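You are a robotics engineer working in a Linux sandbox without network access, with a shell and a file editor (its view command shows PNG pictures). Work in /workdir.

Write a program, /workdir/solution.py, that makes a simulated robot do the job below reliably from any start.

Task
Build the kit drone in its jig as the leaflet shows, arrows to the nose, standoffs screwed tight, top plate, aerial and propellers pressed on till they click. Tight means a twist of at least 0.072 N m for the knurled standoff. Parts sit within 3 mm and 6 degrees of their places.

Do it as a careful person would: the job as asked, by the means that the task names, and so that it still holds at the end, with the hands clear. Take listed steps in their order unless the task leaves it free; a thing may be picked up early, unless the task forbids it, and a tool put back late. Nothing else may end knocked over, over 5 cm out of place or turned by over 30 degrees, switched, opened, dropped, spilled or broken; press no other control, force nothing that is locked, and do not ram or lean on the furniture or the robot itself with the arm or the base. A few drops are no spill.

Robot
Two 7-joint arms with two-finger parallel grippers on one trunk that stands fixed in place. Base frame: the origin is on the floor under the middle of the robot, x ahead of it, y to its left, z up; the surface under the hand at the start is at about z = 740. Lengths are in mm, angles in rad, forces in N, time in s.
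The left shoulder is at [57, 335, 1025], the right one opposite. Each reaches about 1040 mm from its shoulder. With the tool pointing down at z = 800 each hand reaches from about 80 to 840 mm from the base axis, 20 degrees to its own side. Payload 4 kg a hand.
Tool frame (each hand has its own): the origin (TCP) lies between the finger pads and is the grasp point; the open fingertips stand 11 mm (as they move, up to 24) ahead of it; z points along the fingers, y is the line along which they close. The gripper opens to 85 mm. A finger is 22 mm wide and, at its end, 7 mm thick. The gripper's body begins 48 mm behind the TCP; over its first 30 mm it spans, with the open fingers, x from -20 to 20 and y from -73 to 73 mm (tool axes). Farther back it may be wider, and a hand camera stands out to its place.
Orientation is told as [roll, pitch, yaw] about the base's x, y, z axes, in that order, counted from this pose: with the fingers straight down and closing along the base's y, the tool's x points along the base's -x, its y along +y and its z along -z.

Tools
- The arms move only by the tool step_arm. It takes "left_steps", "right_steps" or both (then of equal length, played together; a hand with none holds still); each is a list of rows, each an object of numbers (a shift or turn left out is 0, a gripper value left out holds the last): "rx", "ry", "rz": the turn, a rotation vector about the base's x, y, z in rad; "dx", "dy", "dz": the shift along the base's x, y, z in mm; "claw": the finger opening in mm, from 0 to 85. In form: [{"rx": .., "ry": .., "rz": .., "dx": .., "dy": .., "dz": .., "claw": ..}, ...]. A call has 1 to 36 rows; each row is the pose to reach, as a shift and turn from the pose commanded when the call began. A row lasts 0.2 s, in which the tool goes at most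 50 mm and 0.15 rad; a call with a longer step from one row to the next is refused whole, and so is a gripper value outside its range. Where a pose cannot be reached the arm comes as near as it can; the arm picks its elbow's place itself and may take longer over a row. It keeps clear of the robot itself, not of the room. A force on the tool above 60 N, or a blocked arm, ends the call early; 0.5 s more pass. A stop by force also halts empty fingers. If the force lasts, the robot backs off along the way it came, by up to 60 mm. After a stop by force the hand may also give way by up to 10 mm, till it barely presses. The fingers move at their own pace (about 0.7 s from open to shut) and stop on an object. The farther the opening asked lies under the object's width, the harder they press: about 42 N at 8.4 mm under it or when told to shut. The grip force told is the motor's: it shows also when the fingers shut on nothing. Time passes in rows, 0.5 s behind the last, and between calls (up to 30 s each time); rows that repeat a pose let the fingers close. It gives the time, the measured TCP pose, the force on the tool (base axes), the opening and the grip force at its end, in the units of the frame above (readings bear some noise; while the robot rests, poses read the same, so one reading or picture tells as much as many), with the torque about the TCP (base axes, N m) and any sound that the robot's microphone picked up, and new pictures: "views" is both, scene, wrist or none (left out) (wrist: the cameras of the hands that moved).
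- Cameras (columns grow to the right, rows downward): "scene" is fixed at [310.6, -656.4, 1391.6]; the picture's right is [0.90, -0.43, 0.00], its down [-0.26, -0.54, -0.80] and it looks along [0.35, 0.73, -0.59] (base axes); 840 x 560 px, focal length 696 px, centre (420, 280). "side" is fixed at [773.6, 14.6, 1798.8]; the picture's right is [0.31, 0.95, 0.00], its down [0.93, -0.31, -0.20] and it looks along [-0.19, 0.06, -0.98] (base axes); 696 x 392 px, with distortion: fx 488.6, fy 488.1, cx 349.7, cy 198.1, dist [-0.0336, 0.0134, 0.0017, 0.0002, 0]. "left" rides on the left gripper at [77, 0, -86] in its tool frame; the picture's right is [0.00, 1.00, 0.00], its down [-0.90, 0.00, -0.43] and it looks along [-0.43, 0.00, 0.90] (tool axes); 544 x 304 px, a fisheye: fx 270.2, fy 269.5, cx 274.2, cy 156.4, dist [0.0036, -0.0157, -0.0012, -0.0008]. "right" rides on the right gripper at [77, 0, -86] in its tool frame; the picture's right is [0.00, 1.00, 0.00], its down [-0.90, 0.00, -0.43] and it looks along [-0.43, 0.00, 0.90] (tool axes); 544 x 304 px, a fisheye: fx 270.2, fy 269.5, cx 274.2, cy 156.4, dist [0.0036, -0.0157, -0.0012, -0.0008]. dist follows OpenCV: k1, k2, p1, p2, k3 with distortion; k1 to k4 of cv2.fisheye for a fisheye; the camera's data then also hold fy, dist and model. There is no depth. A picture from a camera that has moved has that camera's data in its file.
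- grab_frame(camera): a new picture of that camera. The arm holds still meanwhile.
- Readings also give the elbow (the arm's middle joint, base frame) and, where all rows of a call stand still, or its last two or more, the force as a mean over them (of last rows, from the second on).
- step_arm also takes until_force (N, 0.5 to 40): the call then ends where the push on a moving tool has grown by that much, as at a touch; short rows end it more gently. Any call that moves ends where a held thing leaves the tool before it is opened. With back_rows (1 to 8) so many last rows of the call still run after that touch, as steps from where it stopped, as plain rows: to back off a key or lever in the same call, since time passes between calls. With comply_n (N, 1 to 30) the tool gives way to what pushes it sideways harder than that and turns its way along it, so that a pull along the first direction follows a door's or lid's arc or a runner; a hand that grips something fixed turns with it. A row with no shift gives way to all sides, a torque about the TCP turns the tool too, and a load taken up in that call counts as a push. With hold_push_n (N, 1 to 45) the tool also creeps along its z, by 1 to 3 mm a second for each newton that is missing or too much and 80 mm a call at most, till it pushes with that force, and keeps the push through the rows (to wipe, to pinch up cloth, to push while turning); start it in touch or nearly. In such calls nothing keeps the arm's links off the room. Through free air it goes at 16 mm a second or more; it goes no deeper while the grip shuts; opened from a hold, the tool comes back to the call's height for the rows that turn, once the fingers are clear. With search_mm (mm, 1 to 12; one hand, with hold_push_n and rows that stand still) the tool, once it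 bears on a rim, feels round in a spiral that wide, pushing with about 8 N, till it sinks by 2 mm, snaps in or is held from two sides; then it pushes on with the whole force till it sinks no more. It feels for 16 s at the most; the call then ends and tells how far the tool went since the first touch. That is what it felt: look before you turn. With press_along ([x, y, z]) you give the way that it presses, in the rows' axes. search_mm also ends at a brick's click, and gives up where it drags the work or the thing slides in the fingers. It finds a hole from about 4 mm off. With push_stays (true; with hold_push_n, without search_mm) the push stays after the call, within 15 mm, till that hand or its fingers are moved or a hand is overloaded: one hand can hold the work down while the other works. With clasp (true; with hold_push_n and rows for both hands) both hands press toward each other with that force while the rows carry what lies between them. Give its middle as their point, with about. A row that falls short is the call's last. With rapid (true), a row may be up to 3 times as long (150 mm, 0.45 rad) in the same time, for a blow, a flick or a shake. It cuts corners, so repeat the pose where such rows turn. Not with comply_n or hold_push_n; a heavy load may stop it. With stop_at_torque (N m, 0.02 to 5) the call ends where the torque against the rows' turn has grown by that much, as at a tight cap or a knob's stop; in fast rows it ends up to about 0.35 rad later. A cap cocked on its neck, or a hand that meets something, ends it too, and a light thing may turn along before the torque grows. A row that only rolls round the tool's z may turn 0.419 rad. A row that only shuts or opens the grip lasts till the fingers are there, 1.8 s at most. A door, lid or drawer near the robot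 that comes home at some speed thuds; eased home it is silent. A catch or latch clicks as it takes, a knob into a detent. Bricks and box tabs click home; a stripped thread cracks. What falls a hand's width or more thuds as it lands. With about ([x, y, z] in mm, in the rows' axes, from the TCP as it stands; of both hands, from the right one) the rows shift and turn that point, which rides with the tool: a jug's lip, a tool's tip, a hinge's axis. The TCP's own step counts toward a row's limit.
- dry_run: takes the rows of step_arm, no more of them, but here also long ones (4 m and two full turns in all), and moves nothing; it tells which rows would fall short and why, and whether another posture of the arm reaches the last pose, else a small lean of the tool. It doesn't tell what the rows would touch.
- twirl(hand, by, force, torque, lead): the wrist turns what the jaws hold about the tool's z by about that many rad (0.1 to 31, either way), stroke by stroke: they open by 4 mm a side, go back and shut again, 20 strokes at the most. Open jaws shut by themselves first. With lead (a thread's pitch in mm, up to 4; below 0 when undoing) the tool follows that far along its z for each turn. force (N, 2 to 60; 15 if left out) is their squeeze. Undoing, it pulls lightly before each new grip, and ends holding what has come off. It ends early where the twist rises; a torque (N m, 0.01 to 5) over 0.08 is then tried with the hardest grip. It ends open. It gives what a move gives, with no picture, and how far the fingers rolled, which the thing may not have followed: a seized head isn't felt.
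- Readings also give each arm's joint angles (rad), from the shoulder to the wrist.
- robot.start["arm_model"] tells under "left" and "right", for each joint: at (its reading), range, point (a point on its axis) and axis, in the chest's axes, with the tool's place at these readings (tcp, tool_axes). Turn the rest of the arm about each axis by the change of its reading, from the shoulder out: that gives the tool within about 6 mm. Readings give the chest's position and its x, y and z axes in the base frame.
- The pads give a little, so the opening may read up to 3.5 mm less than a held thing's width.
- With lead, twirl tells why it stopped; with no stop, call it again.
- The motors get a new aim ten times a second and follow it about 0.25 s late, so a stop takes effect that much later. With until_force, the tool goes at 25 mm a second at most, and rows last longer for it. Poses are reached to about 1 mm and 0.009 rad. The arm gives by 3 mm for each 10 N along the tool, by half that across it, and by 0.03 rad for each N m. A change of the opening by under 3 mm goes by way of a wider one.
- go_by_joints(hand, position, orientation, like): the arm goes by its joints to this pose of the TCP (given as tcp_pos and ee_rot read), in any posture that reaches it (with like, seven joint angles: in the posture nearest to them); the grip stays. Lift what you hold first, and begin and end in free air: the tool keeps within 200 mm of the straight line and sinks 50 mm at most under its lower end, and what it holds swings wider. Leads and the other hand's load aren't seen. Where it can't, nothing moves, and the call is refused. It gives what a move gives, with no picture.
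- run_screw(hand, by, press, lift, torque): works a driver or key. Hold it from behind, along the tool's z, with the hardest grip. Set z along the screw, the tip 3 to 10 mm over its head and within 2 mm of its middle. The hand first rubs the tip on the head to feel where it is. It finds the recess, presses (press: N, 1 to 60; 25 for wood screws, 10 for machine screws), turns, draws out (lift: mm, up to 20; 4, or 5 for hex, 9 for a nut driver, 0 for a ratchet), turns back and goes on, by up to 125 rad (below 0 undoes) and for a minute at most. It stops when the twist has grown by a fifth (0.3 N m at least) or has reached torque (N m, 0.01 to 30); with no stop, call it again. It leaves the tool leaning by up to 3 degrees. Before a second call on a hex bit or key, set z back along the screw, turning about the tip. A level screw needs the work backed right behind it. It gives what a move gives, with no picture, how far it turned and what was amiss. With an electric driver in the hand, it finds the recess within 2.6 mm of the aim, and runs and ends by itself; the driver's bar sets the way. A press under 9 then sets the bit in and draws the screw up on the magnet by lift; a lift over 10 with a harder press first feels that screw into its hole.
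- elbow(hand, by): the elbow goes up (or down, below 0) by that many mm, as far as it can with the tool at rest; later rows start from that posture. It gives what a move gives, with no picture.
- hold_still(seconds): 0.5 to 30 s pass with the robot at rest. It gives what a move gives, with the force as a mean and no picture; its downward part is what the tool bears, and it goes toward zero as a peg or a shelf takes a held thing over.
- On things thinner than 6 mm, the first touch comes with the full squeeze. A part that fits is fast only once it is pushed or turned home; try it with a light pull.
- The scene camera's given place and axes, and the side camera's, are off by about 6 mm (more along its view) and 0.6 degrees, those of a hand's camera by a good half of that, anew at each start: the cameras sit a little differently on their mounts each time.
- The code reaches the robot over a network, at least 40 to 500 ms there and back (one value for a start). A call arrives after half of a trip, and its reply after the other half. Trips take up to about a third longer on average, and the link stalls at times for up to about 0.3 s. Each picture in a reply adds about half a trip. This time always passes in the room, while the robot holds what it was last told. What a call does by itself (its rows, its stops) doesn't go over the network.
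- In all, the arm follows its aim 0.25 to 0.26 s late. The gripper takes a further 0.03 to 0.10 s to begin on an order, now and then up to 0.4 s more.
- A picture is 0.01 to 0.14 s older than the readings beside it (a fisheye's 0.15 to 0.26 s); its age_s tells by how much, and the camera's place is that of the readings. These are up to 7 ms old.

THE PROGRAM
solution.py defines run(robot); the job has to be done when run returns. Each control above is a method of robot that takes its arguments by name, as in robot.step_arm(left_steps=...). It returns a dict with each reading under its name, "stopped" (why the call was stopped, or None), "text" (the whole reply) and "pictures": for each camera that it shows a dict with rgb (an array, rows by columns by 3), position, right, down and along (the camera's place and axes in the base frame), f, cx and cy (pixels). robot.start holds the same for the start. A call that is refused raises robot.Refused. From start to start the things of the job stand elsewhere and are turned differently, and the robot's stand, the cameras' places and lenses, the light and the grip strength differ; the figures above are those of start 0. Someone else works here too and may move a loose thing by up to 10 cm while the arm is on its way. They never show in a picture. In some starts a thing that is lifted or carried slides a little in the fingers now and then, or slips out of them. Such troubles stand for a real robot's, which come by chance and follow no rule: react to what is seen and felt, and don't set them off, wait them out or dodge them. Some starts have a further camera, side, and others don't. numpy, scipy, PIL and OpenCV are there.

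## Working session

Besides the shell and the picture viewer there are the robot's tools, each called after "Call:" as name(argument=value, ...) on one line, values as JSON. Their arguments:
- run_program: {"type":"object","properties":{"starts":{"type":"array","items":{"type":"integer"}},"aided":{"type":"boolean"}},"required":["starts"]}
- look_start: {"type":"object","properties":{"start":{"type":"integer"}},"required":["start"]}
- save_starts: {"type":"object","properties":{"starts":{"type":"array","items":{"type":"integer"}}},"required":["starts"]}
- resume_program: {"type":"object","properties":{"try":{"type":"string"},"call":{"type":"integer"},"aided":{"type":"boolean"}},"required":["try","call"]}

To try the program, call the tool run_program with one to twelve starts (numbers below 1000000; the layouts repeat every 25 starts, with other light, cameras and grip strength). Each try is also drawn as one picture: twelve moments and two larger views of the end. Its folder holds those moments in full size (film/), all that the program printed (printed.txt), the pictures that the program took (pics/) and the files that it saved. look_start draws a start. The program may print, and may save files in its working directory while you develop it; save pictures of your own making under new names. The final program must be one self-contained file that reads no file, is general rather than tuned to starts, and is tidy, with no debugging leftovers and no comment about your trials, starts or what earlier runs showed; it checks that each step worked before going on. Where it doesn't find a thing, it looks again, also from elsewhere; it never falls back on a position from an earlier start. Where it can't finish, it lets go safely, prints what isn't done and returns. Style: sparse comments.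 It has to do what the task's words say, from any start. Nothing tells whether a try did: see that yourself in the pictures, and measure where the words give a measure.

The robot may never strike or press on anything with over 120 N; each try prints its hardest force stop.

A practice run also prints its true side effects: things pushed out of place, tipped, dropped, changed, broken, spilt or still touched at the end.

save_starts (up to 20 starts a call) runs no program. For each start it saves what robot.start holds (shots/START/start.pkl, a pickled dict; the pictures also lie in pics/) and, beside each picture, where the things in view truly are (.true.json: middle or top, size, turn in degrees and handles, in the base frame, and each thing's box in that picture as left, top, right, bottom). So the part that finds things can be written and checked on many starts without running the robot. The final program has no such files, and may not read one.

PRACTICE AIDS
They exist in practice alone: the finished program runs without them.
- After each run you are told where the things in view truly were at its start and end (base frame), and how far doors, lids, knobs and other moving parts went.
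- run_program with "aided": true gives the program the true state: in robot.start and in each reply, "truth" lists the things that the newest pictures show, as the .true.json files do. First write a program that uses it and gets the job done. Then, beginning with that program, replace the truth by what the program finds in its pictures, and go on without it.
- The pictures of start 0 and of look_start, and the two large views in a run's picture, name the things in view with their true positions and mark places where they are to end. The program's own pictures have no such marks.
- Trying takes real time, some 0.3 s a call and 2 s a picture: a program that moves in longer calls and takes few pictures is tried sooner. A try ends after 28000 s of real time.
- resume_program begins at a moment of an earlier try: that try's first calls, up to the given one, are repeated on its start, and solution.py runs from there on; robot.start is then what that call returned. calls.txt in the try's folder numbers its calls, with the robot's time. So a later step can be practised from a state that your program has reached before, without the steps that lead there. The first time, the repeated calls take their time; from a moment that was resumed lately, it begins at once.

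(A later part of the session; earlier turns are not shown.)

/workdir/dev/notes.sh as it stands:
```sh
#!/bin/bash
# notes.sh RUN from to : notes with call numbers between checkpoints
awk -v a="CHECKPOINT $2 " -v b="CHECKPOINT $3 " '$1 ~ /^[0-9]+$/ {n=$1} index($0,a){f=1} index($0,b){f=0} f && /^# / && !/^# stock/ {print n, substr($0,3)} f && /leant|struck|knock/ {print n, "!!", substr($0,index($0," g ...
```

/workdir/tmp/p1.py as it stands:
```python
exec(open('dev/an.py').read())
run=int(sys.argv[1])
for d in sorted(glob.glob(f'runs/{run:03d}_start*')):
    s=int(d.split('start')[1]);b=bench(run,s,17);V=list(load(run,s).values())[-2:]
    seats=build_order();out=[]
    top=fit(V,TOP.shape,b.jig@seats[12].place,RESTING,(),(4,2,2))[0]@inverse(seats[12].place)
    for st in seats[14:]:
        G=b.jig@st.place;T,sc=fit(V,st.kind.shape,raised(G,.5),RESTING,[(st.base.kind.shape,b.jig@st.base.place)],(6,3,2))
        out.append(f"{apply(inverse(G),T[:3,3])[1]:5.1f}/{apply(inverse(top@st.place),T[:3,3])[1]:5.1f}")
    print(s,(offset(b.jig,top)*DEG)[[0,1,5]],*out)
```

Call:
run_program(starts=[523,510,513,503,514,507,520,501,502,505,509,515])

```text
start 523: the program ran to its end; ended at 2012 s after 909 calls; force stops 0; side effects: none; picture: runs/029_start523/film.png
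truly, at the start (base frame, mm): bottom plate middle [731.0, 161.0, 751.0], turned 0.0 degrees; motor arm middle [298.0, 156.0, 756.0], turned 11.0 degrees; motor arm middle [474.0, 261.0, 756.0], turned -53.0 degrees; motor arm middle [478.0, 394.0, 756.0], turned -79.0 degrees; motor arm middle [387.0, 38.0, 756.0], turned -130.0 degrees; motor board middle [596.0, 277.0, 744.0], turned -41.0 degrees; flight controller middle [557.0, 377.0, 744.0], turned 24.0 degrees; flight camera middle [626.0, 205.0, 749.0], turned 25.0 degrees; knurled standoff middle [431.0, -36.0, 756.0], turned -135.0 degrees; knurled standoff middle [439.0, 127.0, 756.0], turned 125.0 degrees; knurled standoff middle [691.0, -120.0, 756.0], turned -89.0 degrees; knurled standoff middle [393.0, -147.0, 756.0], turned -83.0 degrees; top plate middle [728.0, -13.0, 756.0], turned 1.0 degrees; plug-in aerial middle [721.0, -165.0, 784.0], turned -90.0 degrees; push-on propeller middle [515.0, -170.0, 761.0], turned -90.0 degrees; push-on propeller middle [448.0, -175.0, 745.0], turned -67.0 degrees
truly, at the end (base frame, mm): bottom plate middle [564.0, 70.0, 761.0], turned -90.0 degrees; motor arm middle [503.0, 122.0, 769.0], turned 125.0 degrees; motor arm middle [618.0, 123.0, 769.0], turned 56.0 degrees; motor arm middle [619.0, 18.0, 769.0], turned -54.0 degrees; motor arm middle [504.0, 17.0, 769.0], turned -125.0 degrees; motor board middle [561.0, 70.0, 757.0], turned -90.0 degrees; flight controller middle [561.0, 70.0, 765.0], turned -90.0 degrees; flight camera middle [501.0, 70.0, 763.0], turned -89.0 degrees; knurled standoff middle [527.0, 89.0, 774.0], turned -143.0 degrees; knurled standoff middle [527.0, 51.0, 774.0], turned 93.0 degrees; knurled standoff middle [595.0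, 51.0, 774.0], turned -96.0 degrees; knurled standoff middle [595.0, 89.0, 774.0], turned -90.0 degrees; top plate middle [553.0, 70.0, 789.0], turned -90.0 degrees; plug-in aerial middle [625.0, 71.0, 793.0], turned -72.0 degrees; push-on propeller middle [483.0, 151.0, 781.0], turned -55.0 degrees; push-on propeller middle [484.0, -12.0, 781.0], turned -124.0 degrees
Setback: the left hand did not get through (stopped in row 8 (left hand): the held thing left the tool; the commanded pose is now the measured one).
Setback: the blue arm has slid in the fingers.
Setback: the fingers did not close well on the blue propeller.
done 18 2005.4 1806 148
The drone is built.

start 510: the program ran to its end; ended at 2272 s after 1100 calls; force stops 0; side effects: none; picture: runs/029_start510/film.png
truly, at the start (base frame, mm): bottom plate middle [784.0, -60.0, 751.0], turned 1.0 degrees; motor arm middle [517.0, 131.0, 756.0], turned -55.0 degrees; motor arm middle [631.0, 126.0, 756.0], turned 65.0 degrees; motor arm middle [689.0, 245.0, 756.0], turned -114.0 degrees; motor arm middle [404.0, -133.0, 756.0], turned -127.0 degrees; motor board middle [752.0, 92.0, 744.0], turned -180.0 degrees; flight controller middle [604.0, 23.0, 744.0], turned -89.0 degrees; flight camera middle [878.0, 137.0, 749.0], turned 139.0 degrees; knurled standoff middle [675.0, 32.0, 756.0], turned -68.0 degrees; knurled standoff middle [497.0, -273.0, 756.0], turned -129.0 degrees; knurled standoff middle [758.0, -317.0, 756.0], turned -111.0 degrees; knurled standoff middle [610.0, -247.0, 756.0], turned -125.0 degrees; top plate middle [781.0, -225.0, 756.0], turned -6.0 degrees; plug-in aerial middle [771.0, -365.0, 784.0], turned -90.0 degrees; push-on propeller middle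 [565.0, -370.0, 761.0], turned -90.0 degrees; push-on propeller middle [466.0, -359.0, 745.0], turned -91.0 degrees
truly, at the end (base frame, mm): bottom plate middle [614.0, -130.0, 761.0], turned -90.0 degrees; motor arm middle [552.0, -78.0, 769.0], turned 125.0 degrees; motor arm middle [668.0, -78.0, 769.0], turned 54.0 degrees; motor arm middle [668.0, -183.0, 769.0], turned -55.0 degrees; motor arm middle [553.0, -183.0, 769.0], turned -126.0 degrees; motor board middle [611.0, -130.0, 757.0], turned -90.0 degrees; flight controller middle [610.0, -130.0, 765.0], turned -90.0 degrees; flight camera middle [551.0, -130.0, 763.0], turned -90.0 degrees; knurled standoff middle [577.0, -111.0, 774.0], turned -97.0 degrees; knurled standoff middle [645.0, -111.0, 774.0], turned -119.0 degrees; top plate middle [603.0, -130.0, 789.0], turned -90.0 degrees; plug-in aerial middle [675.0, -130.0, 793.0], turned -67.0 degrees; push-on propeller middle [532.0, -49.0, 781.0], turned -55.0 degrees; push-on propeller middle [532.0, -211.0, 781.0], turned 55.0 degrees; push-on propeller middle [688.0, -211.0, 781.0], turned -56.0 degrees; push-on propeller middle [689.0, -50.0, 781.0], turned 55.0 degrees
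Setback: the bottom plate has slid in the fingers.
Setback: the standoff slipped out of the fingers.
Setback: the standoff was not where it had been.
Setback: the motor board did not come up.
Setback: the fingers did not close well on the blue propeller.
Setback: the fingers did not close well on the blue propeller.
Setback: the fingers did not close well on the blue propeller.
Setback: the fingers did not close well on the blue propeller.
done 18 2266.4 2003 196
The drone is built.

start 513: the program ran to its end; ended at 2212 s after 1001 calls; force stops 0; side effects: none; picture: runs/029_start513/film.png
truly, at the start (base frame, mm): bottom plate middle [730.0, 38.0, 751.0], turned 0.0 degrees; motor arm middle [377.0, -163.0, 756.0], turned 0.0 degrees; motor arm middle [458.0, 334.0, 756.0], turned -157.0 degrees; motor arm middle [664.0, 204.0, 756.0], turned 115.0 degrees; motor arm middle [517.0, 165.0, 756.0], turned -112.0 degrees; motor board middle [630.0, 104.0, 744.0], turned -171.0 degrees; flight controller middle [728.0, 377.0, 744.0], turned -150.0 degrees; flight camera middle [811.0, 232.0, 749.0], turned -61.0 degrees; knurled standoff middle [309.0, -223.0, 756.0], turned 74.0 degrees; knurled standoff middle [367.0, -41.0, 756.0], turned -71.0 degrees; knurled standoff middle [681.0, -321.0, 756.0], turned 41.0 degrees; knurled standoff middle [436.0, -388.0, 756.0], turned 150.0 degrees; top plate middle [726.0, -120.0, 756.0], turned 0.0 degrees; plug-in aerial middle [721.0, -265.0, 784.0], turned -90.0 degrees; push-on propeller middle [515.0, -270.0, 761.0], turned -90.0 degrees; push-on propeller middle [439.0, -280.0, 745.0], turned -68.0 degrees
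truly, at the end (base frame, mm): bottom plate middle [564.0, -30.0, 761.0], turned -90.0 degrees; motor arm middle [504.0, 23.0, 769.0], turned 124.0 degrees; motor arm middle [619.0, 24.0, 769.0], turned 56.0 degrees; motor arm middle [619.0, -82.0, 769.0], turned -54.0 degrees; motor arm middle [504.0, -83.0, 769.0], turned -125.0 degrees; motor board middle [561.0, -30.0, 757.0], turned -90.0 degrees; flight controller middle [561.0, -30.0, 765.0], turned -90.0 degrees; flight camera middle [501.0, -30.0, 763.0], turned -90.0 degrees; knurled standoff middle [527.0, -11.0, 774.0], turned 94.0 degrees; knurled standoff middle [528.0, -49.0, 774.0], turned -79.0 degrees; knurled standoff middle [596.0, -49.0, 774.0], turned 63.0 degrees; knurled standoff middle [595.0, -11.0, 774.0], turned 170.0 degrees; top plate middle [553.0, -30.0, 789.0], turned -90.0 degrees; plug-in aerial middle [625.0, -30.0, 793.0], turned -68.0 degrees; push-on propeller middle [484.0, 51.0, 781.0], turned -55.0 degrees; push-on propeller middle [484.0, -111.0, 781.0], turned 56.0 degrees
Setback: the right hand did not get through (stopped in row 14 (right hand): the held thing left the tool; the commanded pose is now the measured one).
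Setback: the flight controller slipped out of the fingers.
Setback: the flight controller was not where it had been.
Setback: the top plate has slid in the fingers.
done 18 2206.3 1946 197
The drone is built.

start 503: the program ran to its end; ended at 1891 s after 861 calls; force stops 0; side effects: none; picture: runs/029_start503/film.png
truly, at the start (base frame, mm): bottom plate middle [762.0, 11.0, 751.0], turned 11.0 degrees; motor arm middle [438.0, 51.0, 756.0], turned 87.0 degrees; motor arm middle [576.0, 205.0, 756.0], turned 68.0 degrees; motor arm middle [775.0, 179.0, 756.0], turned -157.0 degrees; motor arm middle [443.0, -173.0, 756.0], turned 16.0 degrees; motor board middle [648.0, 83.0, 744.0], turned -136.0 degrees; flight controller middle [566.0, 78.0, 744.0], turned 152.0 degrees; flight camera middle [501.0, 19.0, 749.0], turned -165.0 degrees; knurled standoff middle [694.0, -483.0, 756.0], turned -50.0 degrees; knurled standoff middle [818.0, -382.0, 756.0], turned -118.0 degrees; knurled standoff middle [720.0, -283.0, 756.0], turned 161.0 degrees; knurled standoff middle [828.0, -490.0, 756.0], turned 39.0 degrees; top plate middle [776.0, -220.0, 756.0], turned 0.0 degrees; plug-in aerial middle [771.0, -365.0, 784.0], turned -90.0 degrees; push-on propeller middle [565.0, -370.0, 761.0], turned -90.0 degrees; push-on propeller middle [512.0, -382.0, 753.0], turned -85.0 degrees
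truly, at the end (base frame, mm): bottom plate middle [614.0, -130.0, 761.0], turned -90.0 degrees; motor arm middle [554.0, -77.0, 769.0], turned 125.0 degrees; motor arm middle [669.0, -78.0, 769.0], turned 55.0 degrees; motor arm middle [669.0, -183.0, 769.0], turned -55.0 degrees; motor arm middle [553.0, -183.0, 769.0], turned -125.0 degrees; motor board middle [611.0, -130.0, 757.0], turned -91.0 degrees; flight controller middle [611.0, -130.0, 765.0], turned -90.0 degrees; flight camera middle [551.0, -129.0, 763.0], turned -90.0 degrees; knurled standoff middle [645.0, -149.0, 774.0], turned 14.0 degrees; knurled standoff middle [577.0, -111.0, 774.0], turned -97.0 degrees; knurled standoff middle [577.0, -149.0, 774.0], turned 156.0 degrees; knurled standoff middle [645.0, -111.0, 774.0], turned 51.0 degrees; top plate middle [603.0, -130.0, 789.0], turned -90.0 degrees; plug-in aerial middle [675.0, -130.0, 793.0], turned -72.0 degrees; push-on propeller middle [534.0, -49.0, 781.0], turned -55.0 degrees; push-on propeller middle [533.0, -211.0, 781.0], turned 55.0 degrees
Setback: the right hand did not get through (stopped in row 25 (right hand): the held thing left the tool; the commanded pose is now the measured one).
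Setback: the orange arm has slid in the fingers.
Setback: the fingers did not close well on the motor board.
Setback: the motor board was not where it had been.
done 18 1886.1 1745 176
The drone is built.

start 514: the program ran to its end; ended at 2495 s after 1097 calls; force stops 0; side effects: none; picture: runs/029_start514/film.png
truly, at the start (base frame, mm): bottom plate middle [725.0, 137.0, 751.0], turned -3.0 degrees; motor arm middle [314.0, 75.0, 756.0], turned -32.0 degrees; motor arm middle [558.0, 180.0, 756.0], turned 60.0 degrees; motor arm middle [737.0, 400.0, 756.0], turned -44.0 degrees; motor arm middle [597.0, 307.0, 756.0], turned 164.0 degrees; motor board middle [424.0, 273.0, 744.0], turned 72.0 degrees; flight controller middle [458.0, 378.0, 744.0], turned 4.0 degrees; flight camera middle [899.0, 262.0, 749.0], turned 59.0 degrees; knurled standoff middle [623.0, -238.0, 762.0], turned -116.0 degrees; knurled standoff middle [460.0, -324.0, 756.0], turned -120.0 degrees; knurled standoff middle [405.0, -29.0, 756.0], turned -92.0 degrees; knurled standoff middle [799.0, -313.0, 756.0], turned 79.0 degrees; top plate middle [733.0, -62.0, 756.0], turned 3.0 degrees; plug-in aerial middle [721.0, -215.0, 784.0], turned -90.0 degrees; push-on propeller middle [515.0, -220.0, 761.0], turned -90.0 degrees; push-on propeller middle [477.0, -220.0, 761.0], turned -90.0 degrees
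truly, at the end (base frame, mm): bottom plate middle [564.0, 20.0, 761.0], turned -90.0 degrees; motor arm middle [504.0, 73.0, 769.0], turned 124.0 degrees; motor arm middle [504.0, -33.0, 769.0], turned -125.0 degrees; motor arm middle [619.0, -33.0, 769.0], turned -55.0 degrees; motor arm middle [619.0, 73.0, 769.0], turned 56.0 degrees; motor board middle [562.0, 21.0, 757.0], turned -90.0 degrees; flight controller middle [562.0, 20.0, 765.0], turned -90.0 degrees; flight camera middle [501.0, 21.0, 763.0], turned -90.0 degrees; knurled standoff middle [528.0, 40.0, 774.0], turned -103.0 degrees; knurled standoff middle [595.0, 1.0, 774.0], turned -106.0 degrees; knurled standoff middle [527.0, 2.0, 774.0], turned -91.0 degrees; knurled standoff middle [596.0, 39.0, 774.0], turned 105.0 degrees; top plate middle [553.0, 20.0, 789.0], turned -90.0 degrees; plug-in aerial middle [625.0, 20.0, 793.0], turned -71.0 degrees; push-on propeller middle [485.0, 102.0, 781.0], turned -56.0 degrees; push-on propeller middle [484.0, -61.0, 781.0], turned -125.0 degrees
Setback: the blue arm has moved.
Setback: the camera was not where it had been.
Setback: the camera was not where it had been.
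Setback: the camera was not where it had been.
Setback: the camera was not where it had been.
Setback: the camera was not where it had been.
done 18 2488.8 2189 304
The drone is built.

start 507: the program ran to its end; ended at 2142 s after 801 calls; force stops 0; side effects: none; picture: runs/029_start507/film.png
truly, at the start (base frame, mm): bottom plate middle [772.0, 10.0, 751.0], turned 1.0 degrees; motor arm middle [629.0, 275.0, 756.0], turned 36.0 degrees; motor arm middle [752.0, 247.0, 756.0], turned 168.0 degrees; motor arm middle [652.0, 75.0, 756.0], turned 23.0 degrees; motor arm middle [472.0, 149.0, 756.0], turned -67.0 degrees; motor board middle [696.0, 166.0, 744.0], turned -102.0 degrees; flight controller middle [555.0, 177.0, 744.0], turned 175.0 degrees; flight camera middle [865.0, 217.0, 749.0], turned 90.0 degrees; knurled standoff middle [499.0, -417.0, 756.0], turned -95.0 degrees; knurled standoff middle [749.0, -486.0, 756.0], turned 152.0 degrees; knurled standoff middle [511.0, -212.0, 756.0], turned 153.0 degrees; knurled standoff middle [364.0, -230.0, 756.0], turned -174.0 degrees; top plate middle [773.0, -167.0, 756.0], turned 5.0 degrees; plug-in aerial middle [771.0, -315.0, 784.0], turned -90.0 degrees; push-on propeller middle [565.0, -320.0, 761.0], turned -90.0 degrees; push-on propeller middle [527.0, -320.0, 761.0], turned -90.0 degrees
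truly, at the end (base frame, mm): bottom plate middle [614.0, -79.0, 761.0], turned -90.0 degrees; motor arm middle [668.0, -132.0, 769.0], turned -55.0 degrees; motor arm middle [668.0, -26.0, 769.0], turned 56.0 degrees; motor arm middle [553.0, -27.0, 769.0], turned 125.0 degrees; motor arm middle [553.0, -132.0, 769.0], turned -126.0 degrees; motor board middle [611.0, -79.0, 757.0], turned -90.0 degrees; flight controller middle [611.0, -80.0, 765.0], turned -90.0 degrees; flight camera middle [551.0, -80.0, 763.0], turned -90.0 degrees; knurled standoff middle [645.0, -98.0, 774.0], turned -72.0 degrees; knurled standoff middle [645.0, -60.0, 774.0], turned 165.0 degrees; knurled standoff middle [577.0, -98.0, 774.0], turned 147.0 degrees; knurled standoff middle [577.0, -60.0, 774.0], turned -178.0 degrees; top plate middle [603.0, -79.0, 789.0], turned -90.0 degrees; plug-in aerial middle [675.0, -79.0, 793.0], turned -69.0 degrees; push-on propeller middle [534.0, 2.0, 781.0], turned -56.0 degrees; push-on propeller middle [533.0, -161.0, 781.0], turned -125.0 degrees
Setback: the orange arm was not where it had been.
done 18 2135.9 1870 177
The drone is built.

start 520: the program ran to its end; ended at 2317 s after 896 calls; force stops 0; side effects: none; picture: runs/029_start520/film.png
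truly, at the start (base frame, mm): bottom plate middle [764.0, 129.0, 751.0], turned 15.0 degrees; motor arm middle [455.0, -36.0, 756.0], turned 111.0 degrees; motor arm middle [466.0, 244.0, 756.0], turned 123.0 degrees; motor arm middle [467.0, 415.0, 756.0], turned -98.0 degrees; motor arm middle [443.0, 122.0, 756.0], turned -155.0 degrees; motor board middle [658.0, 323.0, 744.0], turned 15.0 degrees; flight controller middle [740.0, 364.0, 744.0], turned 55.0 degrees; flight camera middle [633.0, 208.0, 749.0], turned -29.0 degrees; knurled standoff middle [735.0, -279.0, 756.0], turned -72.0 degrees; knurled standoff middle [661.0, 140.0, 756.0], turned 42.0 degrees; knurled standoff middle [649.0, -109.0, 756.0], turned -120.0 degrees; knurled standoff middle [733.0, -208.0, 756.0], turned -85.0 degrees; top plate middle [781.0, -70.0, 756.0], turned 5.0 degrees; plug-in aerial middle [771.0, -215.0, 784.0], turned -90.0 degrees; push-on propeller middle [565.0, -220.0, 761.0], turned -90.0 degrees; push-on propeller middle [527.0, -220.0, 761.0], turned -90.0 degrees
truly, at the end (base frame, mm): bottom plate middle [614.0, 20.0, 761.0], turned -90.0 degrees; motor arm middle [553.0, 72.0, 769.0], turned 125.0 degrees; motor arm middle [668.0, 73.0, 769.0], turned 56.0 degrees; motor arm middle [669.0, -33.0, 769.0], turned -54.0 degrees; motor arm middle [554.0, -33.0, 769.0], turned -125.0 degrees; motor board middle [611.0, 19.0, 757.0], turned -90.0 degrees; flight controller middle [611.0, 20.0, 765.0], turned -90.0 degrees; flight camera middle [551.0, 20.0, 763.0], turned -89.0 degrees; knurled standoff middle [645.0, 39.0, 774.0], turned -68.0 degrees; knurled standoff middle [577.0, 39.0, 774.0], turned 17.0 degrees; knurled standoff middle [577.0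, 1.0, 774.0], turned -126.0 degrees; knurled standoff middle [645.0, 1.0, 774.0], turned 67.0 degrees; top plate middle [603.0, 20.0, 789.0], turned -90.0 degrees; plug-in aerial middle [675.0, 20.0, 793.0], turned -83.0 degrees; push-on propeller middle [533.0, 101.0, 781.0], turned -63.0 degrees; push-on propeller middle [534.0, -62.0, 781.0], turned -125.0 degrees
Setback: the bottom plate has slid in the fingers.
Setback: the left hand did not get through (stopped in row 7 (left hand): the held thing left the tool; the commanded pose is now the measured one).
Setback: the fingers did not close well on the standoff.
Setback: the standoff slipped out of the fingers.
Setback: the camera has slid in the fingers.
done 18 2289.7 2026 191
The drone is built.

start 501: the program ran to its end; ended at 1965 s after 787 calls; force stops 0; side effects: none; picture: runs/029_start501/film.png
truly, at the start (base frame, mm): bottom plate middle [708.0, 100.0, 751.0], turned 17.0 degrees; motor arm middle [413.0, 211.0, 756.0], turned -159.0 degrees; motor arm middle [356.0, -89.0, 756.0], turned -94.0 degrees; motor arm middle [586.0, 151.0, 756.0], turned -75.0 degrees; motor arm middle [492.0, 301.0, 756.0], turned -169.0 degrees; motor board middle [391.0, 121.0, 744.0], turned 36.0 degrees; flight controller middle [746.0, 267.0, 744.0], turned -111.0 degrees; flight camera middle [806.0, 222.0, 749.0], turned -174.0 degrees; knurled standoff middle [793.0, -331.0, 756.0], turned 37.0 degrees; knurled standoff middle [572.0, 78.0, 756.0], turned 77.0 degrees; knurled standoff middle [402.0, -402.0, 756.0], turned -180.0 degrees; knurled standoff middle [618.0, -219.0, 756.0], turned 44.0 degrees; top plate middle [725.0, -162.0, 756.0], turned -3.0 degrees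; plug-in aerial middle [721.0, -315.0, 784.0], turned -90.0 degrees; push-on propeller middle [515.0, -320.0, 761.0], turned -90.0 degrees; push-on propeller middle [477.0, -320.0, 761.0], turned -90.0 degrees
truly, at the end (base frame, mm): bottom plate middle [564.0, -80.0, 761.0], turned -90.0 degrees; motor arm middle [618.0, -133.0, 769.0], turned -56.0 degrees; motor arm middle [503.0, -133.0, 769.0], turned -125.0 degrees; motor arm middle [503.0, -27.0, 769.0], turned 124.0 degrees; motor arm middle [619.0, -28.0, 769.0], turned 54.0 degrees; motor board middle [560.0, -80.0, 757.0], turned -90.0 degrees; flight controller middle [560.0, -80.0, 765.0], turned -90.0 degrees; flight camera middle [500.0, -80.0, 763.0], turned -90.0 degrees; knurled standoff middle [595.0, -99.0, 774.0], turned 101.0 degrees; knurled standoff middle [527.0, -61.0, 774.0], turned 51.0 degrees; knurled standoff middle [595.0, -61.0, 774.0], turned -167.0 degrees; knurled standoff middle [527.0, -99.0, 774.0], turned 39.0 degrees; top plate middle [553.0, -80.0, 789.0], turned -89.0 degrees; plug-in aerial middle [625.0, -80.0, 793.0], turned -63.0 degrees; push-on propeller middle [484.0, 2.0, 781.0], turned -55.0 degrees; push-on propeller middle [483.0, -161.0, 781.0], turned -124.0 degrees
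Setback: the orange arm was not where it had been.
done 18 1959.6 1651 149
The drone is built.

start 502: the program ran to its end; ended at 1897 s after 815 calls; force stops 0; side effects: none; picture: runs/029_start502/film.png
truly, at the start (base frame, mm): bottom plate middle [719.0, 114.0, 751.0], turned 7.0 degrees; motor arm middle [345.0, 208.0, 756.0], turned -29.0 degrees; motor arm middle [469.0, 396.0, 756.0], turned 30.0 degrees; motor arm middle [513.0, 202.0, 756.0], turned 149.0 degrees; motor arm middle [816.0, 341.0, 756.0], turned 134.0 degrees; motor board middle [599.0, 320.0, 744.0], turned -57.0 degrees; flight controller middle [680.0, 261.0, 744.0], turned -76.0 degrees; flight camera middle [609.0, 188.0, 749.0], turned 124.0 degrees; knurled standoff middle [648.0, -126.0, 756.0], turned 12.0 degrees; knurled standoff middle [778.0, -250.0, 756.0], turned 99.0 degrees; knurled standoff middle [647.0, -323.0, 756.0], turned 156.0 degrees; knurled standoff middle [679.0, -191.0, 756.0], turned 118.0 degrees; top plate middle [728.0, -62.0, 756.0], turned 9.0 degrees; plug-in aerial middle [721.0, -215.0, 784.0], turned -90.0 degrees; push-on propeller middle [515.0, -220.0, 761.0], turned -90.0 degrees; push-on propeller middle [477.0, -220.0, 761.0], turned -90.0 degrees
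truly, at the end (base frame, mm): bottom plate middle [563.0, 20.0, 761.0], turned -90.0 degrees; motor arm middle [618.0, -33.0, 769.0], turned -54.0 degrees; motor arm middle [503.0, -32.0, 769.0], turned -126.0 degrees; motor arm middle [503.0, 73.0, 769.0], turned 125.0 degrees; motor arm middle [618.0, 73.0, 769.0], turned 55.0 degrees; motor board middle [560.0, 20.0, 757.0], turned -90.0 degrees; flight controller middle [561.0, 20.0, 765.0], turned -90.0 degrees; flight camera middle [501.0, 20.0, 763.0], turned -90.0 degrees; knurled standoff middle [526.0, 1.0, 774.0], turned 8.0 degrees; knurled standoff middle [594.0, 1.0, 774.0], turned 114.0 degrees; knurled standoff middle [594.0, 39.0, 774.0], turned 176.0 degrees; knurled standoff middle [526.0, 39.0, 774.0], turned 143.0 degrees; top plate middle [552.0, 20.0, 789.0], turned -90.0 degrees; plug-in aerial middle [625.0, 20.0, 793.0], turned -64.0 degrees; push-on propeller middle [483.0, 101.0, 781.0], turned -56.0 degrees; push-on propeller middle [483.0, -61.0, 781.0], turned -124.0 degrees
done 18 1870.7 1719 146
The drone is built.

start 505: the program ran to its end; ended at 1989 s after 871 calls; force stops 0; side effects: none; picture: runs/029_start505/film.png
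truly, at the start (base frame, mm): bottom plate middle [731.0, 61.0, 751.0], turned 0.0 degrees; motor arm middle [566.0, 130.0, 756.0], turned -94.0 degrees; motor arm middle [391.0, 65.0, 756.0], turned 178.0 degrees; motor arm middle [642.0, 162.0, 756.0], turned -109.0 degrees; motor arm middle [477.0, 200.0, 756.0], turned 46.0 degrees; motor board middle [748.0, 315.0, 744.0], turned -1.0 degrees; flight controller middle [766.0, 246.0, 744.0], turned -160.0 degrees; flight camera middle [665.0, 287.0, 749.0], turned 48.0 degrees; knurled standoff middle [343.0, -64.0, 756.0], turned -38.0 degrees; knurled standoff middle [402.0, -102.0, 756.0], turned -113.0 degrees; knurled standoff middle [648.0, -397.0, 756.0], turned 9.0 degrees; knurled standoff middle [428.0, -70.0, 756.0], turned -85.0 degrees; top plate middle [726.0, -120.0, 756.0], turned 0.0 degrees; plug-in aerial middle [721.0, -265.0, 784.0], turned -90.0 degrees; push-on propeller middle [515.0, -270.0, 761.0], turned -90.0 degrees; push-on propeller middle [435.0, -265.0, 745.0], turned -79.0 degrees
truly, at the end (base frame, mm): bottom plate middle [564.0, -29.0, 761.0], turned -90.0 degrees; motor arm middle [504.0, 23.0, 769.0], turned 124.0 degrees; motor arm middle [504.0, -82.0, 769.0], turned -125.0 degrees; motor arm middle [619.0, -82.0, 769.0], turned -56.0 degrees; motor arm middle [619.0, 24.0, 769.0], turned 54.0 degrees; motor board middle [561.0, -29.0, 757.0], turned -90.0 degrees; flight controller middle [561.0, -29.0, 765.0], turned -90.0 degrees; flight camera middle [501.0, -30.0, 763.0], turned -90.0 degrees; knurled standoff middle [595.0, -48.0, 774.0], turned -58.0 degrees; knurled standoff middle [527.0, -10.0, 774.0], turned -117.0 degrees; knurled standoff middle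 [595.0, -10.0, 774.0], turned 27.0 degrees; knurled standoff middle [527.0, -48.0, 774.0], turned -96.0 degrees; top plate middle [553.0, -29.0, 789.0], turned -90.0 degrees; plug-in aerial middle [625.0, -29.0, 793.0], turned -70.0 degrees; push-on propeller middle [485.0, 52.0, 781.0], turned -55.0 degrees; push-on propeller middle [484.0, -110.0, 781.0], turned -125.0 degrees
Setback: the blue arm has moved.
Setback: the orange arm has slid in the fingers.
Setback: the flight controller has slid in the fingers.
done 18 1982.5 1728 139
The drone is built.

start 509: the program ran to its end; ended at 1853 s after 764 calls; force stops 0; side effects: none; picture: runs/029_start509/film.png
truly, at the start (base frame, mm): bottom plate middle [723.0, 87.0, 751.0], turned 8.0 degrees; motor arm middle [367.0, -29.0, 756.0], turned -18.0 degrees; motor arm middle [506.0, 225.0, 756.0], turned 110.0 degrees; motor arm middle [624.0, 204.0, 756.0], turned -102.0 degrees; motor arm middle [413.0, 217.0, 756.0], turned 75.0 degrees; motor board middle [467.0, 365.0, 744.0], turned -171.0 degrees; flight controller middle [650.0, 309.0, 744.0], turned -56.0 degrees; flight camera middle [534.0, 340.0, 749.0], turned 59.0 degrees; knurled standoff middle [573.0, 170.0, 756.0], turned -17.0 degrees; knurled standoff middle [759.0, -285.0, 756.0], turned -81.0 degrees; knurled standoff middle [404.0, -155.0, 756.0], turned 29.0 degrees; knurled standoff middle [384.0, -249.0, 756.0], turned -117.0 degrees; top plate middle [723.0, -67.0, 756.0], turned 6.0 degrees; plug-in aerial middle [721.0, -215.0, 784.0], turned -90.0 degrees; push-on propeller middle [515.0, -220.0, 761.0], turned -90.0 degrees; push-on propeller middle [464.0, -232.0, 754.0], turned -89.0 degrees
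truly, at the end (base frame, mm): bottom plate middle [563.0, 21.0, 761.0], turned -90.0 degrees; motor arm middle [503.0, 73.0, 769.0], turned 125.0 degrees; motor arm middle [503.0, -32.0, 769.0], turned -125.0 degrees; motor arm middle [618.0, -32.0, 769.0], turned -56.0 degrees; motor arm middle [618.0, 73.0, 769.0], turned 54.0 degrees; motor board middle [561.0, 21.0, 757.0], turned -90.0 degrees; flight controller middle [560.0, 20.0, 765.0], turned -90.0 degrees; flight camera middle [500.0, 21.0, 763.0], turned -90.0 degrees; knurled standoff middle [527.0, 2.0, 774.0], turned -40.0 degrees; knurled standoff middle [594.0, 40.0, 774.0], turned -70.0 degrees; knurled standoff middle [526.0, 40.0, 774.0], turned 40.0 degrees; knurled standoff middle [595.0, 2.0, 774.0], turned -104.0 degrees; top plate middle [552.0, 21.0, 789.0], turned -90.0 degrees; plug-in aerial middle [625.0, 21.0, 794.0], turned -70.0 degrees; push-on propeller middle [483.0, 101.0, 781.0], turned -55.0 degrees; push-on propeller middle [483.0, -61.0, 781.0], turned 56.0 degrees
done 18 1826.2 1623 134
The drone is built.

start 515: the program ran to its end; ended at 1820 s after 841 calls; force stops 0; side effects: none; picture: runs/029_start515/film.png
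truly, at the start (base frame, mm): bottom plate middle [727.0, -64.0, 751.0], turned 6.0 degrees; motor arm middle [547.0, 107.0, 756.0], turned 91.0 degrees; motor arm middle [432.0, 270.0, 756.0], turned -151.0 degrees; motor arm middle [562.0, 258.0, 756.0], turned -70.0 degrees; motor arm middle [327.0, 84.0, 756.0], turned 39.0 degrees; motor board middle [427.0, -118.0, 744.0], turned 176.0 degrees; flight controller middle [366.0, -46.0, 744.0], turned 55.0 degrees; flight camera middle [684.0, 120.0, 749.0], turned -9.0 degrees; knurled standoff middle [635.0, -507.0, 756.0], turned -78.0 degrees; knurled standoff middle [408.0, -471.0, 756.0], turned -24.0 degrees; knurled standoff middle [637.0, -363.0, 762.0], turned -159.0 degrees; knurled standoff middle [330.0, -328.0, 756.0], turned 56.0 degrees; top plate middle [726.0, -220.0, 756.0], turned 0.0 degrees; plug-in aerial middle [721.0, -365.0, 784.0], turned -90.0 degrees; push-on propeller middle [515.0, -370.0, 761.0], turned -90.0 degrees; push-on propeller middle [477.0, -370.0, 761.0], turned -90.0 degrees
truly, at the end (base frame, mm): bottom plate middle [564.0, -130.0, 761.0], turned -90.0 degrees; motor arm middle [503.0, -78.0, 769.0], turned 125.0 degrees; motor arm middle [618.0, -77.0, 769.0], turned 55.0 degrees; motor arm middle [619.0, -183.0, 769.0], turned -55.0 degrees; motor arm middle [503.0, -183.0, 769.0], turned -125.0 degrees; motor board middle [560.0, -130.0, 757.0], turned -90.0 degrees; flight controller middle [560.0, -130.0, 765.0], turned -90.0 degrees; flight camera middle [500.0, -130.0, 763.0], turned -90.0 degrees; knurled standoff middle [595.0, -149.0, 774.0], turned -60.0 degrees; knurled standoff middle [595.0, -111.0, 774.0], turned 14.0 degrees; knurled standoff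 middle [527.0, -149.0, 774.0], turned -146.0 degrees; top plate middle [553.0, -130.0, 789.0], turned -90.0 degrees; plug-in aerial middle [625.0, -130.0, 793.0], turned -65.0 degrees; push-on propeller middle [483.0, -49.0, 781.0], turned -56.0 degrees; push-on propeller middle [483.0, -211.0, 781.0], turned -124.0 degrees; push-on propeller middle [639.0, -211.0, 781.0], turned -55.0 degrees
Setback: the motor board has slid in the fingers.
Setback: the blue propeller has slid in the fingers.
done 18 1813.9 1674 141
The drone is built.
```

```bash
cd /workdir && python3 dev/audit.py 29; python3 tmp/p1.py 29; grep -c . runs/029*/trace.txt | head -1; for d in runs/029*; do echo $d $(grep "^# swung" $d/trace.txt | awk '{print $3}'); done
```

```text
501 tq 0.11 0.11 0.11 0.11 | snaps 000000000000111111 | arms -0.2 0.2 -0.3 -0.3 -> -1.4 -1.0 -0.5 -0.8 | props 2.0/1.6/0 1.3/-0.1/0 0.7/0.7/0 1.1/0.7/0 | pecks 19 lean 0 crack 0 | frame 0.67 2
502 tq 0.11 0.11 0.11 0.11 | snaps 000000000000111111 | arms -0.0 0.2 0.0 -0.4 -> 0.4 0.7 -0.7 -0.2 | props 0.6/1.1/-0 1.0/0.5/-0 1.0/0.6/0 0.8/0.2/-0 | pecks 19 lean 0 crack 0 | frame 0.70 1
503 tq 0.11 0.11 0.11 0.11 | snaps 000000000000111111 | arms 0.4 0.6 -0.2 -0.1 -> -0.7 0.0 -0.6 -0.5 | props 0.1/0.8/0 0.7/0.4/-0 0.3/0.3/-0 0.7/1.1/-0 | pecks 18 lean 0 crack 0 | frame 0.73 5
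505 tq 0.11 0.11 0.11 0.11 | snaps 000000000000111111 | arms 0.1 0.3 0.1 -0.1 -> -0.6 -1.0 -0.0 -0.6 | props 1.3/0.5/0 1.0/0.7/-0 0.9/0.6/-0 1.3/0.5/-1 | pecks 19 lean 0 crack 0 | frame 0.72 4
507 tq 0.11 0.11 0.11 0.11 | snaps 000000000000111111 | arms -0.3 0.1 0.1 -0.0 -> -0.2 0.1 -0.4 0.7 | props 0.1/0.7/-0 0.3/0.9/-0 0.8/-0.2/-0 1.1/0.3/0 | pecks 18 lean 0 crack 0 | frame 0.72 2
509 tq 0.11 0.11 0.11 0.11 | snaps 000000000000111111 | arms 0.1 0.4 -0.1 -0.2 -> -0.4 -1.8 -0.1 -2.3 | props 0.5/1.0/-0 0.9/0.2/1 0.5/0.9/0 0.2/0.9/0 | pecks 18 lean 0 crack 0 | frame 0.75 1
510 tq 0.11 0.11 0.11 0.11 | snaps 000000000000111111 | arms -0.2 -0.7 -0.0 0.1 -> 0.2 -0.2 -1.5 -1.4 | props 1.1/0.6/0 0.3/0.8/-0 1.7/0.4/-0 1.0/0.2/0 | pecks 20 lean 0 crack 0 | frame 0.70 9
513 tq 0.11 0.11 0.11 0.11 | snaps 000000000000111111 | arms -0.2 0.2 -0.1 0.3 -> -0.4 1.2 -0.2 1.3 | props 0.6/0.1/0 1.0/0.4/0 1.0/-0.0/0 1.2/0.5/-0 | pecks 18 lean 0 crack 0 | frame 0.68 6
514 tq 0.11 0.11 0.11 0.11 | snaps 000000000000111111 | arms 0.5 0.3 0.2 -0.1 -> 0.3 0.2 -0.0 0.8 | props 0.2/1.1/-0 1.2/0.2/-0 1.9/0.4/-0 0.5/0.8/-0 | pecks 18 lean 0 crack 0 | frame 0.68 7
515 tq 0.11 0.11 0.11 0.11 | snaps 000000000000111111 | arms -0.2 -0.1 0.4 -0.0 -> -0.7 0.6 -0.2 0.7 | props 0.9/0.0/-0 0.6/0.6/0 0.4/1.1/0 0.3/0.2/0 | pecks 23 lean 0 crack 0 | frame 0.73 3
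520 tq 0.11 0.11 0.11 0.11 | snaps 000000000000111111 | arms 0.2 -0.1 -0.1 0.2 -> -0.4 -0.5 0.1 0.6 | props 0.7/-0.1/-8 0.7/0.7/0 1.1/0.5/-0 0.6/0.3/0 | pecks 19 lean 0 crack 0 | frame 0.71 7
523 tq 0.11 0.11 0.11 0.11 | snaps 000000000000111111 | arms -0.1 0.4 -0.1 -0.1 -> -1.3 0.9 -0.3 1.1 | props 0.5/0.7/0 0.8/-0.4/-0 0.6/0.6/0 1.5/0.5/-0 | pecks 20 lean 0 crack 0 | frame 0.72 4
501 [-0.58 -0.33  1.08]  -0.9/ -3.7  -1.5/ -2.9  -0.3/ -2.1  -1.0/ -3.4
502 [-0.55 -0.16  0.08]   0.3/ -0.3   0.2/  0.5  -0.6/ -0.4   0.5/  0.0
503 [ 0.04 -0.27 -0.32]  -0.3/  0.2  -0.5/  0.2  -0.1/  0.3  -0.7/  0.1
505 [ 0.43  0.52 -0.2 ]  -1.7/ -0.7   0.1/ -0.2   0.1/  0.4  -0.5/ -0.0
507 [-0.13  0.51  0.16]  -0.5/ -0.6  -0.3/ -0.8  -0.9/ -0.8   0.9/  0.2
509 [-0.53  0.49 -0.46]   0.2/  1.0  -0.5/  0.5  -0.5/  1.1  -0.0/  0.2
510 [-0.49 -0.36  0.13]   1.1/  0.2  -0.8/ -0.5  -1.6/ -1.6  -0.6/ -1.0
513 [0.45 0.32 0.33]  -0.7/ -0.8   1.1/ -0.1   0.5/ -0.3   0.9/  0.4
514 [ 0.26  0.02 -0.07]  -1.1/ -0.7   0.4/  0.3   0.8/  0.7   0.4/  0.7
515 [-0.32 -0.33  0.18]   0.4/ -0.4   0.1/  0.1  -0.2/ -0.5  -0.1/ -0.5
520 [-0.32 -0.09  0.37]   0.7/ -0.3   0.0/ -0.4   0.5/  0.0   0.6/ -0.3
523 [-0.16  0.04  0.13]   0.3/ -0.1   1.1/  1.0   0.3/  0.2   1.6/  1.2
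runs/029_start501/trace.txt:1016
runs/029_start501 0.06 -1.29 -0.81 -0.74
runs/029_start502 -1.97 0.23 -4.16 -0.42 2.94 0.95 0.26
runs/029_start503 0.56 0.41 0.51 0.20
runs/029_start505 0.55 -1.25 -2.51 -0.50 -0.07
runs/029_start507 -0.60 -0.72 -0.50 0.41
runs/029_start509 0.31 -0.09 -0.66 -0.71
runs/029_start510 -1.38 -3.74 0.38 -0.10 -4.58 -0.91
runs/029_start513 0.45 -3.60 -0.69 2.56 0.81 1.10
runs/029_start514 1.22 -0.56 0.51 0.97
runs/029_start515 -0.04 -2.09 -0.47 2.29 0.83 -0.33
runs/029_start520 0.36 0.32 0.14 2.32 0.00
runs/029_start523 0.05 -1.91 -0.76 1.81 0.70 0.74
```

View /workdir/runs/029_start520/film.png

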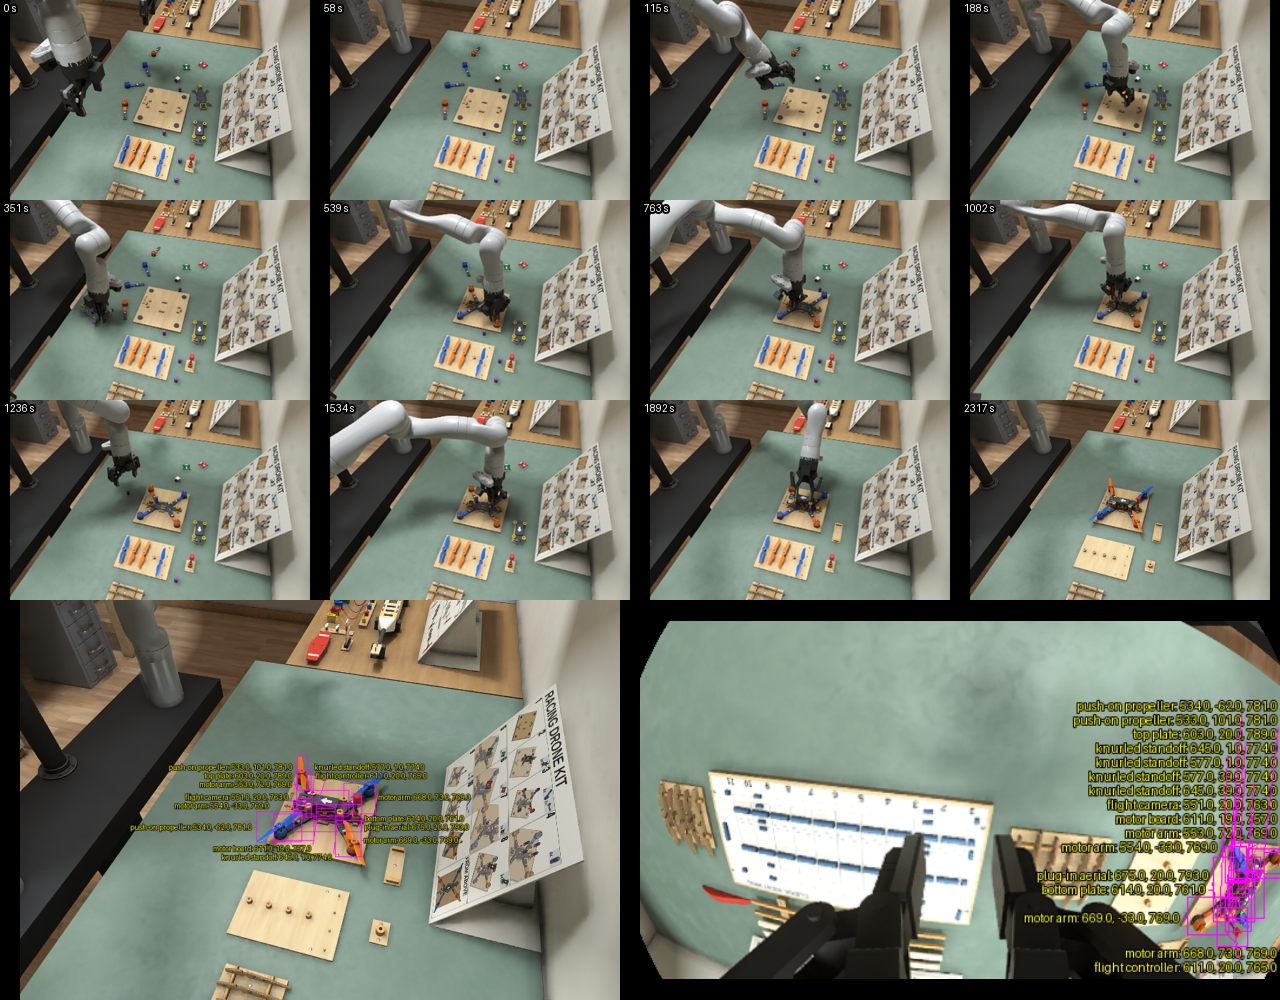

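```bash
cd /workdir && dev/notes.sh 029_start520 14 15; echo; dev/notes.sh 029_start514 11 12; echo; dev/notes.sh 029_start510 16 19; cat dev/sh.sh
```

```text
774 CHECKPOINT 14 call 774 t 2004.6
774 plan orange propeller right 0.00 0.00 w=13.7
780 spot orange propeller True 0.76 [ 565.3 -219.26 755.49] yaw=90.4 tilt=0.0 [ 0.01 -0.01 -0.26]
780 plan orange propeller right 0.02 0.00 w=13.7
783 hover orange propeller 0.74 [ 0.08 0. 0.01 0. -0.01 0.05]
787 taken orange propeller 0.74 13.7 14.1 787
791 hold orange propeller 0.33 False 791
791 sight 0.51 [-0.11 0.12 -0.33 0.02 -0.03 -0.44]
793 peck orange propeller [0 0] [0.24 0.4 0.15] [0.3 0. 0.3] snap
803 inspect orange propeller 0.67 [-0.03 0.67 -0.07 0.6 -0.67 -8.25]

528 CHECKPOINT 11 call 528 t 1305.1
535 spot camera True 0.15 [568.41 -78.27 731.98] yaw=90.5 tilt=0.1 [1.07 0.44 0.79]
538 spot camera True 0.41 [567.78 -78.54 731.54] yaw=90.3 tilt=0.7 [0.44 0.17 0.35]
544 spot camera False 0.36 [ 812.28 -185.89 758.3 ] yaw=-29.2 tilt=0.0 [ 244.94 -107.17 27.11]
544 SETBACK the camera was not where it had been
550 frame 0.70 [ 0.27 -0.16 0.17 -0.03 -0.12 0.5 ]
614 spot camera True 0.04 [645.34 -86.8 818.9 ] yaw=-157.3 tilt=63.3 [-1.2 -1. -0.9]
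617 spot camera True 0.02 [644.44 -87.18 816.98] yaw=-151.8 tilt=64.1 [-2.1 -1.38 -2.82]
623 spot camera False 0.45 [791.46 199.03 754.19] yaw=92.3 tilt=76.4 [144.92 284.83 -65.6 ]
623 SETBACK the camera was not where it had been
629 frame 0.72 [ 0.24 -0.33 0.5 0.04 -0.08 0.53]
636 spot camera True 0.10 [792.31 201.17 757.83] yaw=98.1 tilt=85.0 [0.85 2.14 3.63]
639 spot camera True 0.01 [792.82 201.95 753.43] yaw=102.8 tilt=81.1 [ 1.36 2.92 -0.76]
645 spot camera False 0.59 [895.99 264.27 740.24] yaw=-31.7 tilt=0.0 [104.52 65.24 -13.95]
645 SETBACK the camera was not where it had been
651 frame 0.68 [ 0.05 -0.24 0.22 -0.02 -0.1 0.54]
714 spot camera True 0.15 [ 487.8 -163.46 726.53] yaw=-91.2 tilt=6.3 [-2.91 -1.49 0.56]
717 spot camera True 0.08 [ 488.43 -163.09 725.98] yaw=-89.2 tilt=2.1 [-2.28 -1.11 0.01]
723 spot camera False 0.00 [ 490.71 -161.98 725.97] yaw=-90.7 tilt=2.1 [0. 0. 0.]
723 SETBACK the camera was not where it had been
729 frame 0.69 [-0.11 -0.54 0.28 -0.19 -0.07 0.63]
794 spot camera True 0.27 [ 488.48 -162.69 726.53] yaw=-179.5 tilt=3.0 [-0.57 -0.1 -2.64]
797 spot camera True 0.21 [ 488.61 -162.49 727.32] yaw=-179.6 tilt=3.0 [-0.45 0.11 -1.85]
803 spot camera False 0.00 [ 489.05 -162.59 729.17] yaw=-178.6 tilt=3.0 [0. 0. 0.]
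803 SETBACK the camera was not where it had been
809 frame 0.68 [ 0.06 -0.39 0.26 -0.18 -0.08 0.62]
874 spot camera True 0.69 [896.13 264.04 740.03] yaw=-31.2 tilt=0.0 [-0.18 0.54 -0.02]
874 plan camera left 2.24 0.94 w=19
877 hover camera 0.53 [-0.09 -0.15 -0. -0. -0.01 0.44]
881 taken camera 0.52 19.0 18.9 881
886 plan camera left 0.05 0.01 w=19
892 spot camera True 0.74 [502.99 204.2 739.84] yaw=-119.2 tilt=0.0 [ 0.29 0.06 -0.02]
892 plan camera left 0.03 0.00 w=19
895 hover camera 0.70 [ 0.12 -0.17 -0. -0. 0.01 -0.29]
899 taken camera 0.62 19.0 18.7 899
903 hold camera 0.89 False 903
903 sight 0.59 [-0. -0.4 0.02 -0.05 -0.01 0.3 ]
905 peck camera [0 0] [-0.19 0.73 -0.02] [-0.6 0.1 0.9] None
913 inspect camera 0.53 [-0.16 0.31 -0.31 -0. 0. -0.12]

829 CHECKPOINT 16 call 829 t 1790.9
835 spot blue propeller True 0.86 [ 465.95 -358.49 750.5 ] yaw=-12.3 tilt=179.7 [-0.05 0.07 0.08]
835 plan blue propeller right 5.42 5.39 w=0
838 hover blue propeller 0.84 [-0.04 -0.04 0.01 0. 0.01 0.1 ]
842 taken blue propeller 0.01 0.0 0.1 842
842 SETBACK the fingers did not close well on the blue propeller
850 frame 0.70 [ 0.01 -0.5 0.52 -0. 0.08 0.05]
856 spot blue propeller True 0.75 [ 487.62 -364.35 748.26] yaw=-109.0 tilt=94.2 [21.75 -5.9 -2. ]
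856 plan blue propeller right 2.56 2.55 w=11.08405287928747
859 hover blue propeller 0.76 [ 0.04 -0.06 -0.01 -0.01 -0.02 0.04]
863 taken blue propeller 0.69 11.1 10.0 863
874 spot blue propeller True 0.78 [ 391.26 -269.79 748.22] yaw=-94.1 tilt=96.5 [-2.68 0.2 0.15]
874 plan blue propeller right 2.75 2.28 w=0
877 hover blue propeller 0.75 [-0.29 0.17 -0. -0. 0. 0.11]
881 taken blue propeller 0.27 0.0 1.7 881
898 spot blue propeller True 0.85 [ 368.47 -118.4 740.17] yaw=59.4 tilt=0.0 [ 2.54 -1.75 -3.06]
898 plan blue propeller right 0.03 0.00 w=13.7
901 hover blue propeller 0.87 [-0.16 -0.17 -0.02 0. 0.01 -0.18]
905 taken blue propeller 0.81 13.7 14.1 905
909 hold blue propeller 0.95 False 909
909 sight 0.62 [-0.82 0.52 0.11 -0.02 -0.05 -1.49]
911 peck blue propeller [0 0] [-0.23 -0.1 0.33] [-0.5 -0.2 0.7] snap
920 inspect blue propeller 0.65 [-1.56 0.69 0.37 0.01 -0.01 -0.02]
920 CHECKPOINT 17 call 920 t 1933.5
926 spot blue propeller True 0.84 [ 656.76 -364.23 746.51] yaw=101.1 tilt=0.0 [ 0.35 -0.04 -0.27]
926 plan blue propeller right 2.21 1.95 w=13.7
929 hover blue propeller 0.86 [-0.2 0.37 -0.01 0.03 0.01 -0. ]
933 taken blue propeller 0.15 13.7 4.1 933
933 SETBACK the fingers did not close well on the blue propeller
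941 frame 0.71 [-0.89 -0.16 0.16 0.05 0.27 -0.08]
947 spot blue propeller True 0.84 [ 655.62 -368.33 746.79] yaw=90.9 tilt=0.1 [-1.08 -4.1 0.48]
947 plan blue propeller right 4.46 4.35 w=39.63753403068631
950 hover blue propeller 0.89 [ 0.08 0.04 0. -0. -0. 0.05]
954 taken blue propeller 0.17 39.6 30.4 954
954 SETBACK the fingers did not close well on the blue propeller
962 frame 0.74 [-0.55 -0.46 0.66 -0.17 0.13 -0.01]
968 spot blue propeller True 0.84 [ 654.47 -367.37 746.2 ] yaw=78.6 tilt=0.0 [-1.23 0.87 -0.18]
968 plan blue propeller right 2.11 1.97 w=13.7
971 hover blue propeller 0.81 [0.28 0.16 0. 0. 0.01 0.05]
975 taken blue propeller 0.84 13.7 3.4 975
975 SETBACK the fingers did not close well on the blue propeller
983 frame 0.73 [-0.9 -0.28 0.48 -0.16 0.15 -0.02]
1047 spot blue propeller True 0.85 [ 653.02 -368.93 746.84] yaw=76.6 tilt=0.0 [-0.16 -0.15 0.02]
1047 plan blue propeller right 2.51 2.24 w=0
1050 hover blue propeller 0.81 [ 0.35 0.09 0.01 -0. 0. 0.28]
1054 taken blue propeller 0.46 0.0 1.6 1054
1071 spot blue propeller True 0.85 [ 407.53 -116.28 740.47] yaw=46.4 tilt=0.0 [10.05 -5.34 -2.39]
1071 plan blue propeller right 0.27 0.00 w=13.7
1074 hover blue propeller 0.85 [-0.08 0.15 -0.01 0.01 -0. -0.1 ]
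1078 taken blue propeller 0.82 13.7 13.9 1078
1082 hold blue propeller 0.88 False 1082
1082 sight 0.71 [ 0.15 -0.51 0.72 0.02 -0.2 -1.39]
1084 peck blue propeller [0 0] [-0.08 -0.44 0.3 ] [ 0.3 -0.1 -0.4] snap
1093 inspect blue propeller 0.69 [-0.13 -1.04 0.24 -0.01 -0. 0.11]
1099 frame 0.74 [-0.61 -0.19 0.56 0.16 0.23 -0.24]
#!/bin/bash
awk -v a=$2 -v b=$3 '$1 ~ /^[0-9]+$/ {n=$1} n>=a && n<=b' /workdir/runs/$1/trace.txt | grep -vE 'hold_still|grab_frame' | sed -E "s/step_arm //; s/'until_force': /uf/; s/ claw=None//; s/ q=\[[^]]*\]//; s/stopped in row/ST/; s/\(left hand\)|\(right hand\)//; s/the force on the tool changed by as much as was asked; the commanded pose now lies on the row's line, as far along as the tool got/force/; s/ t=[0-9.]+//; s/ \{\}//; s/, /,/g; s/  +/ /g" | cut -c1-${4:-220}
```

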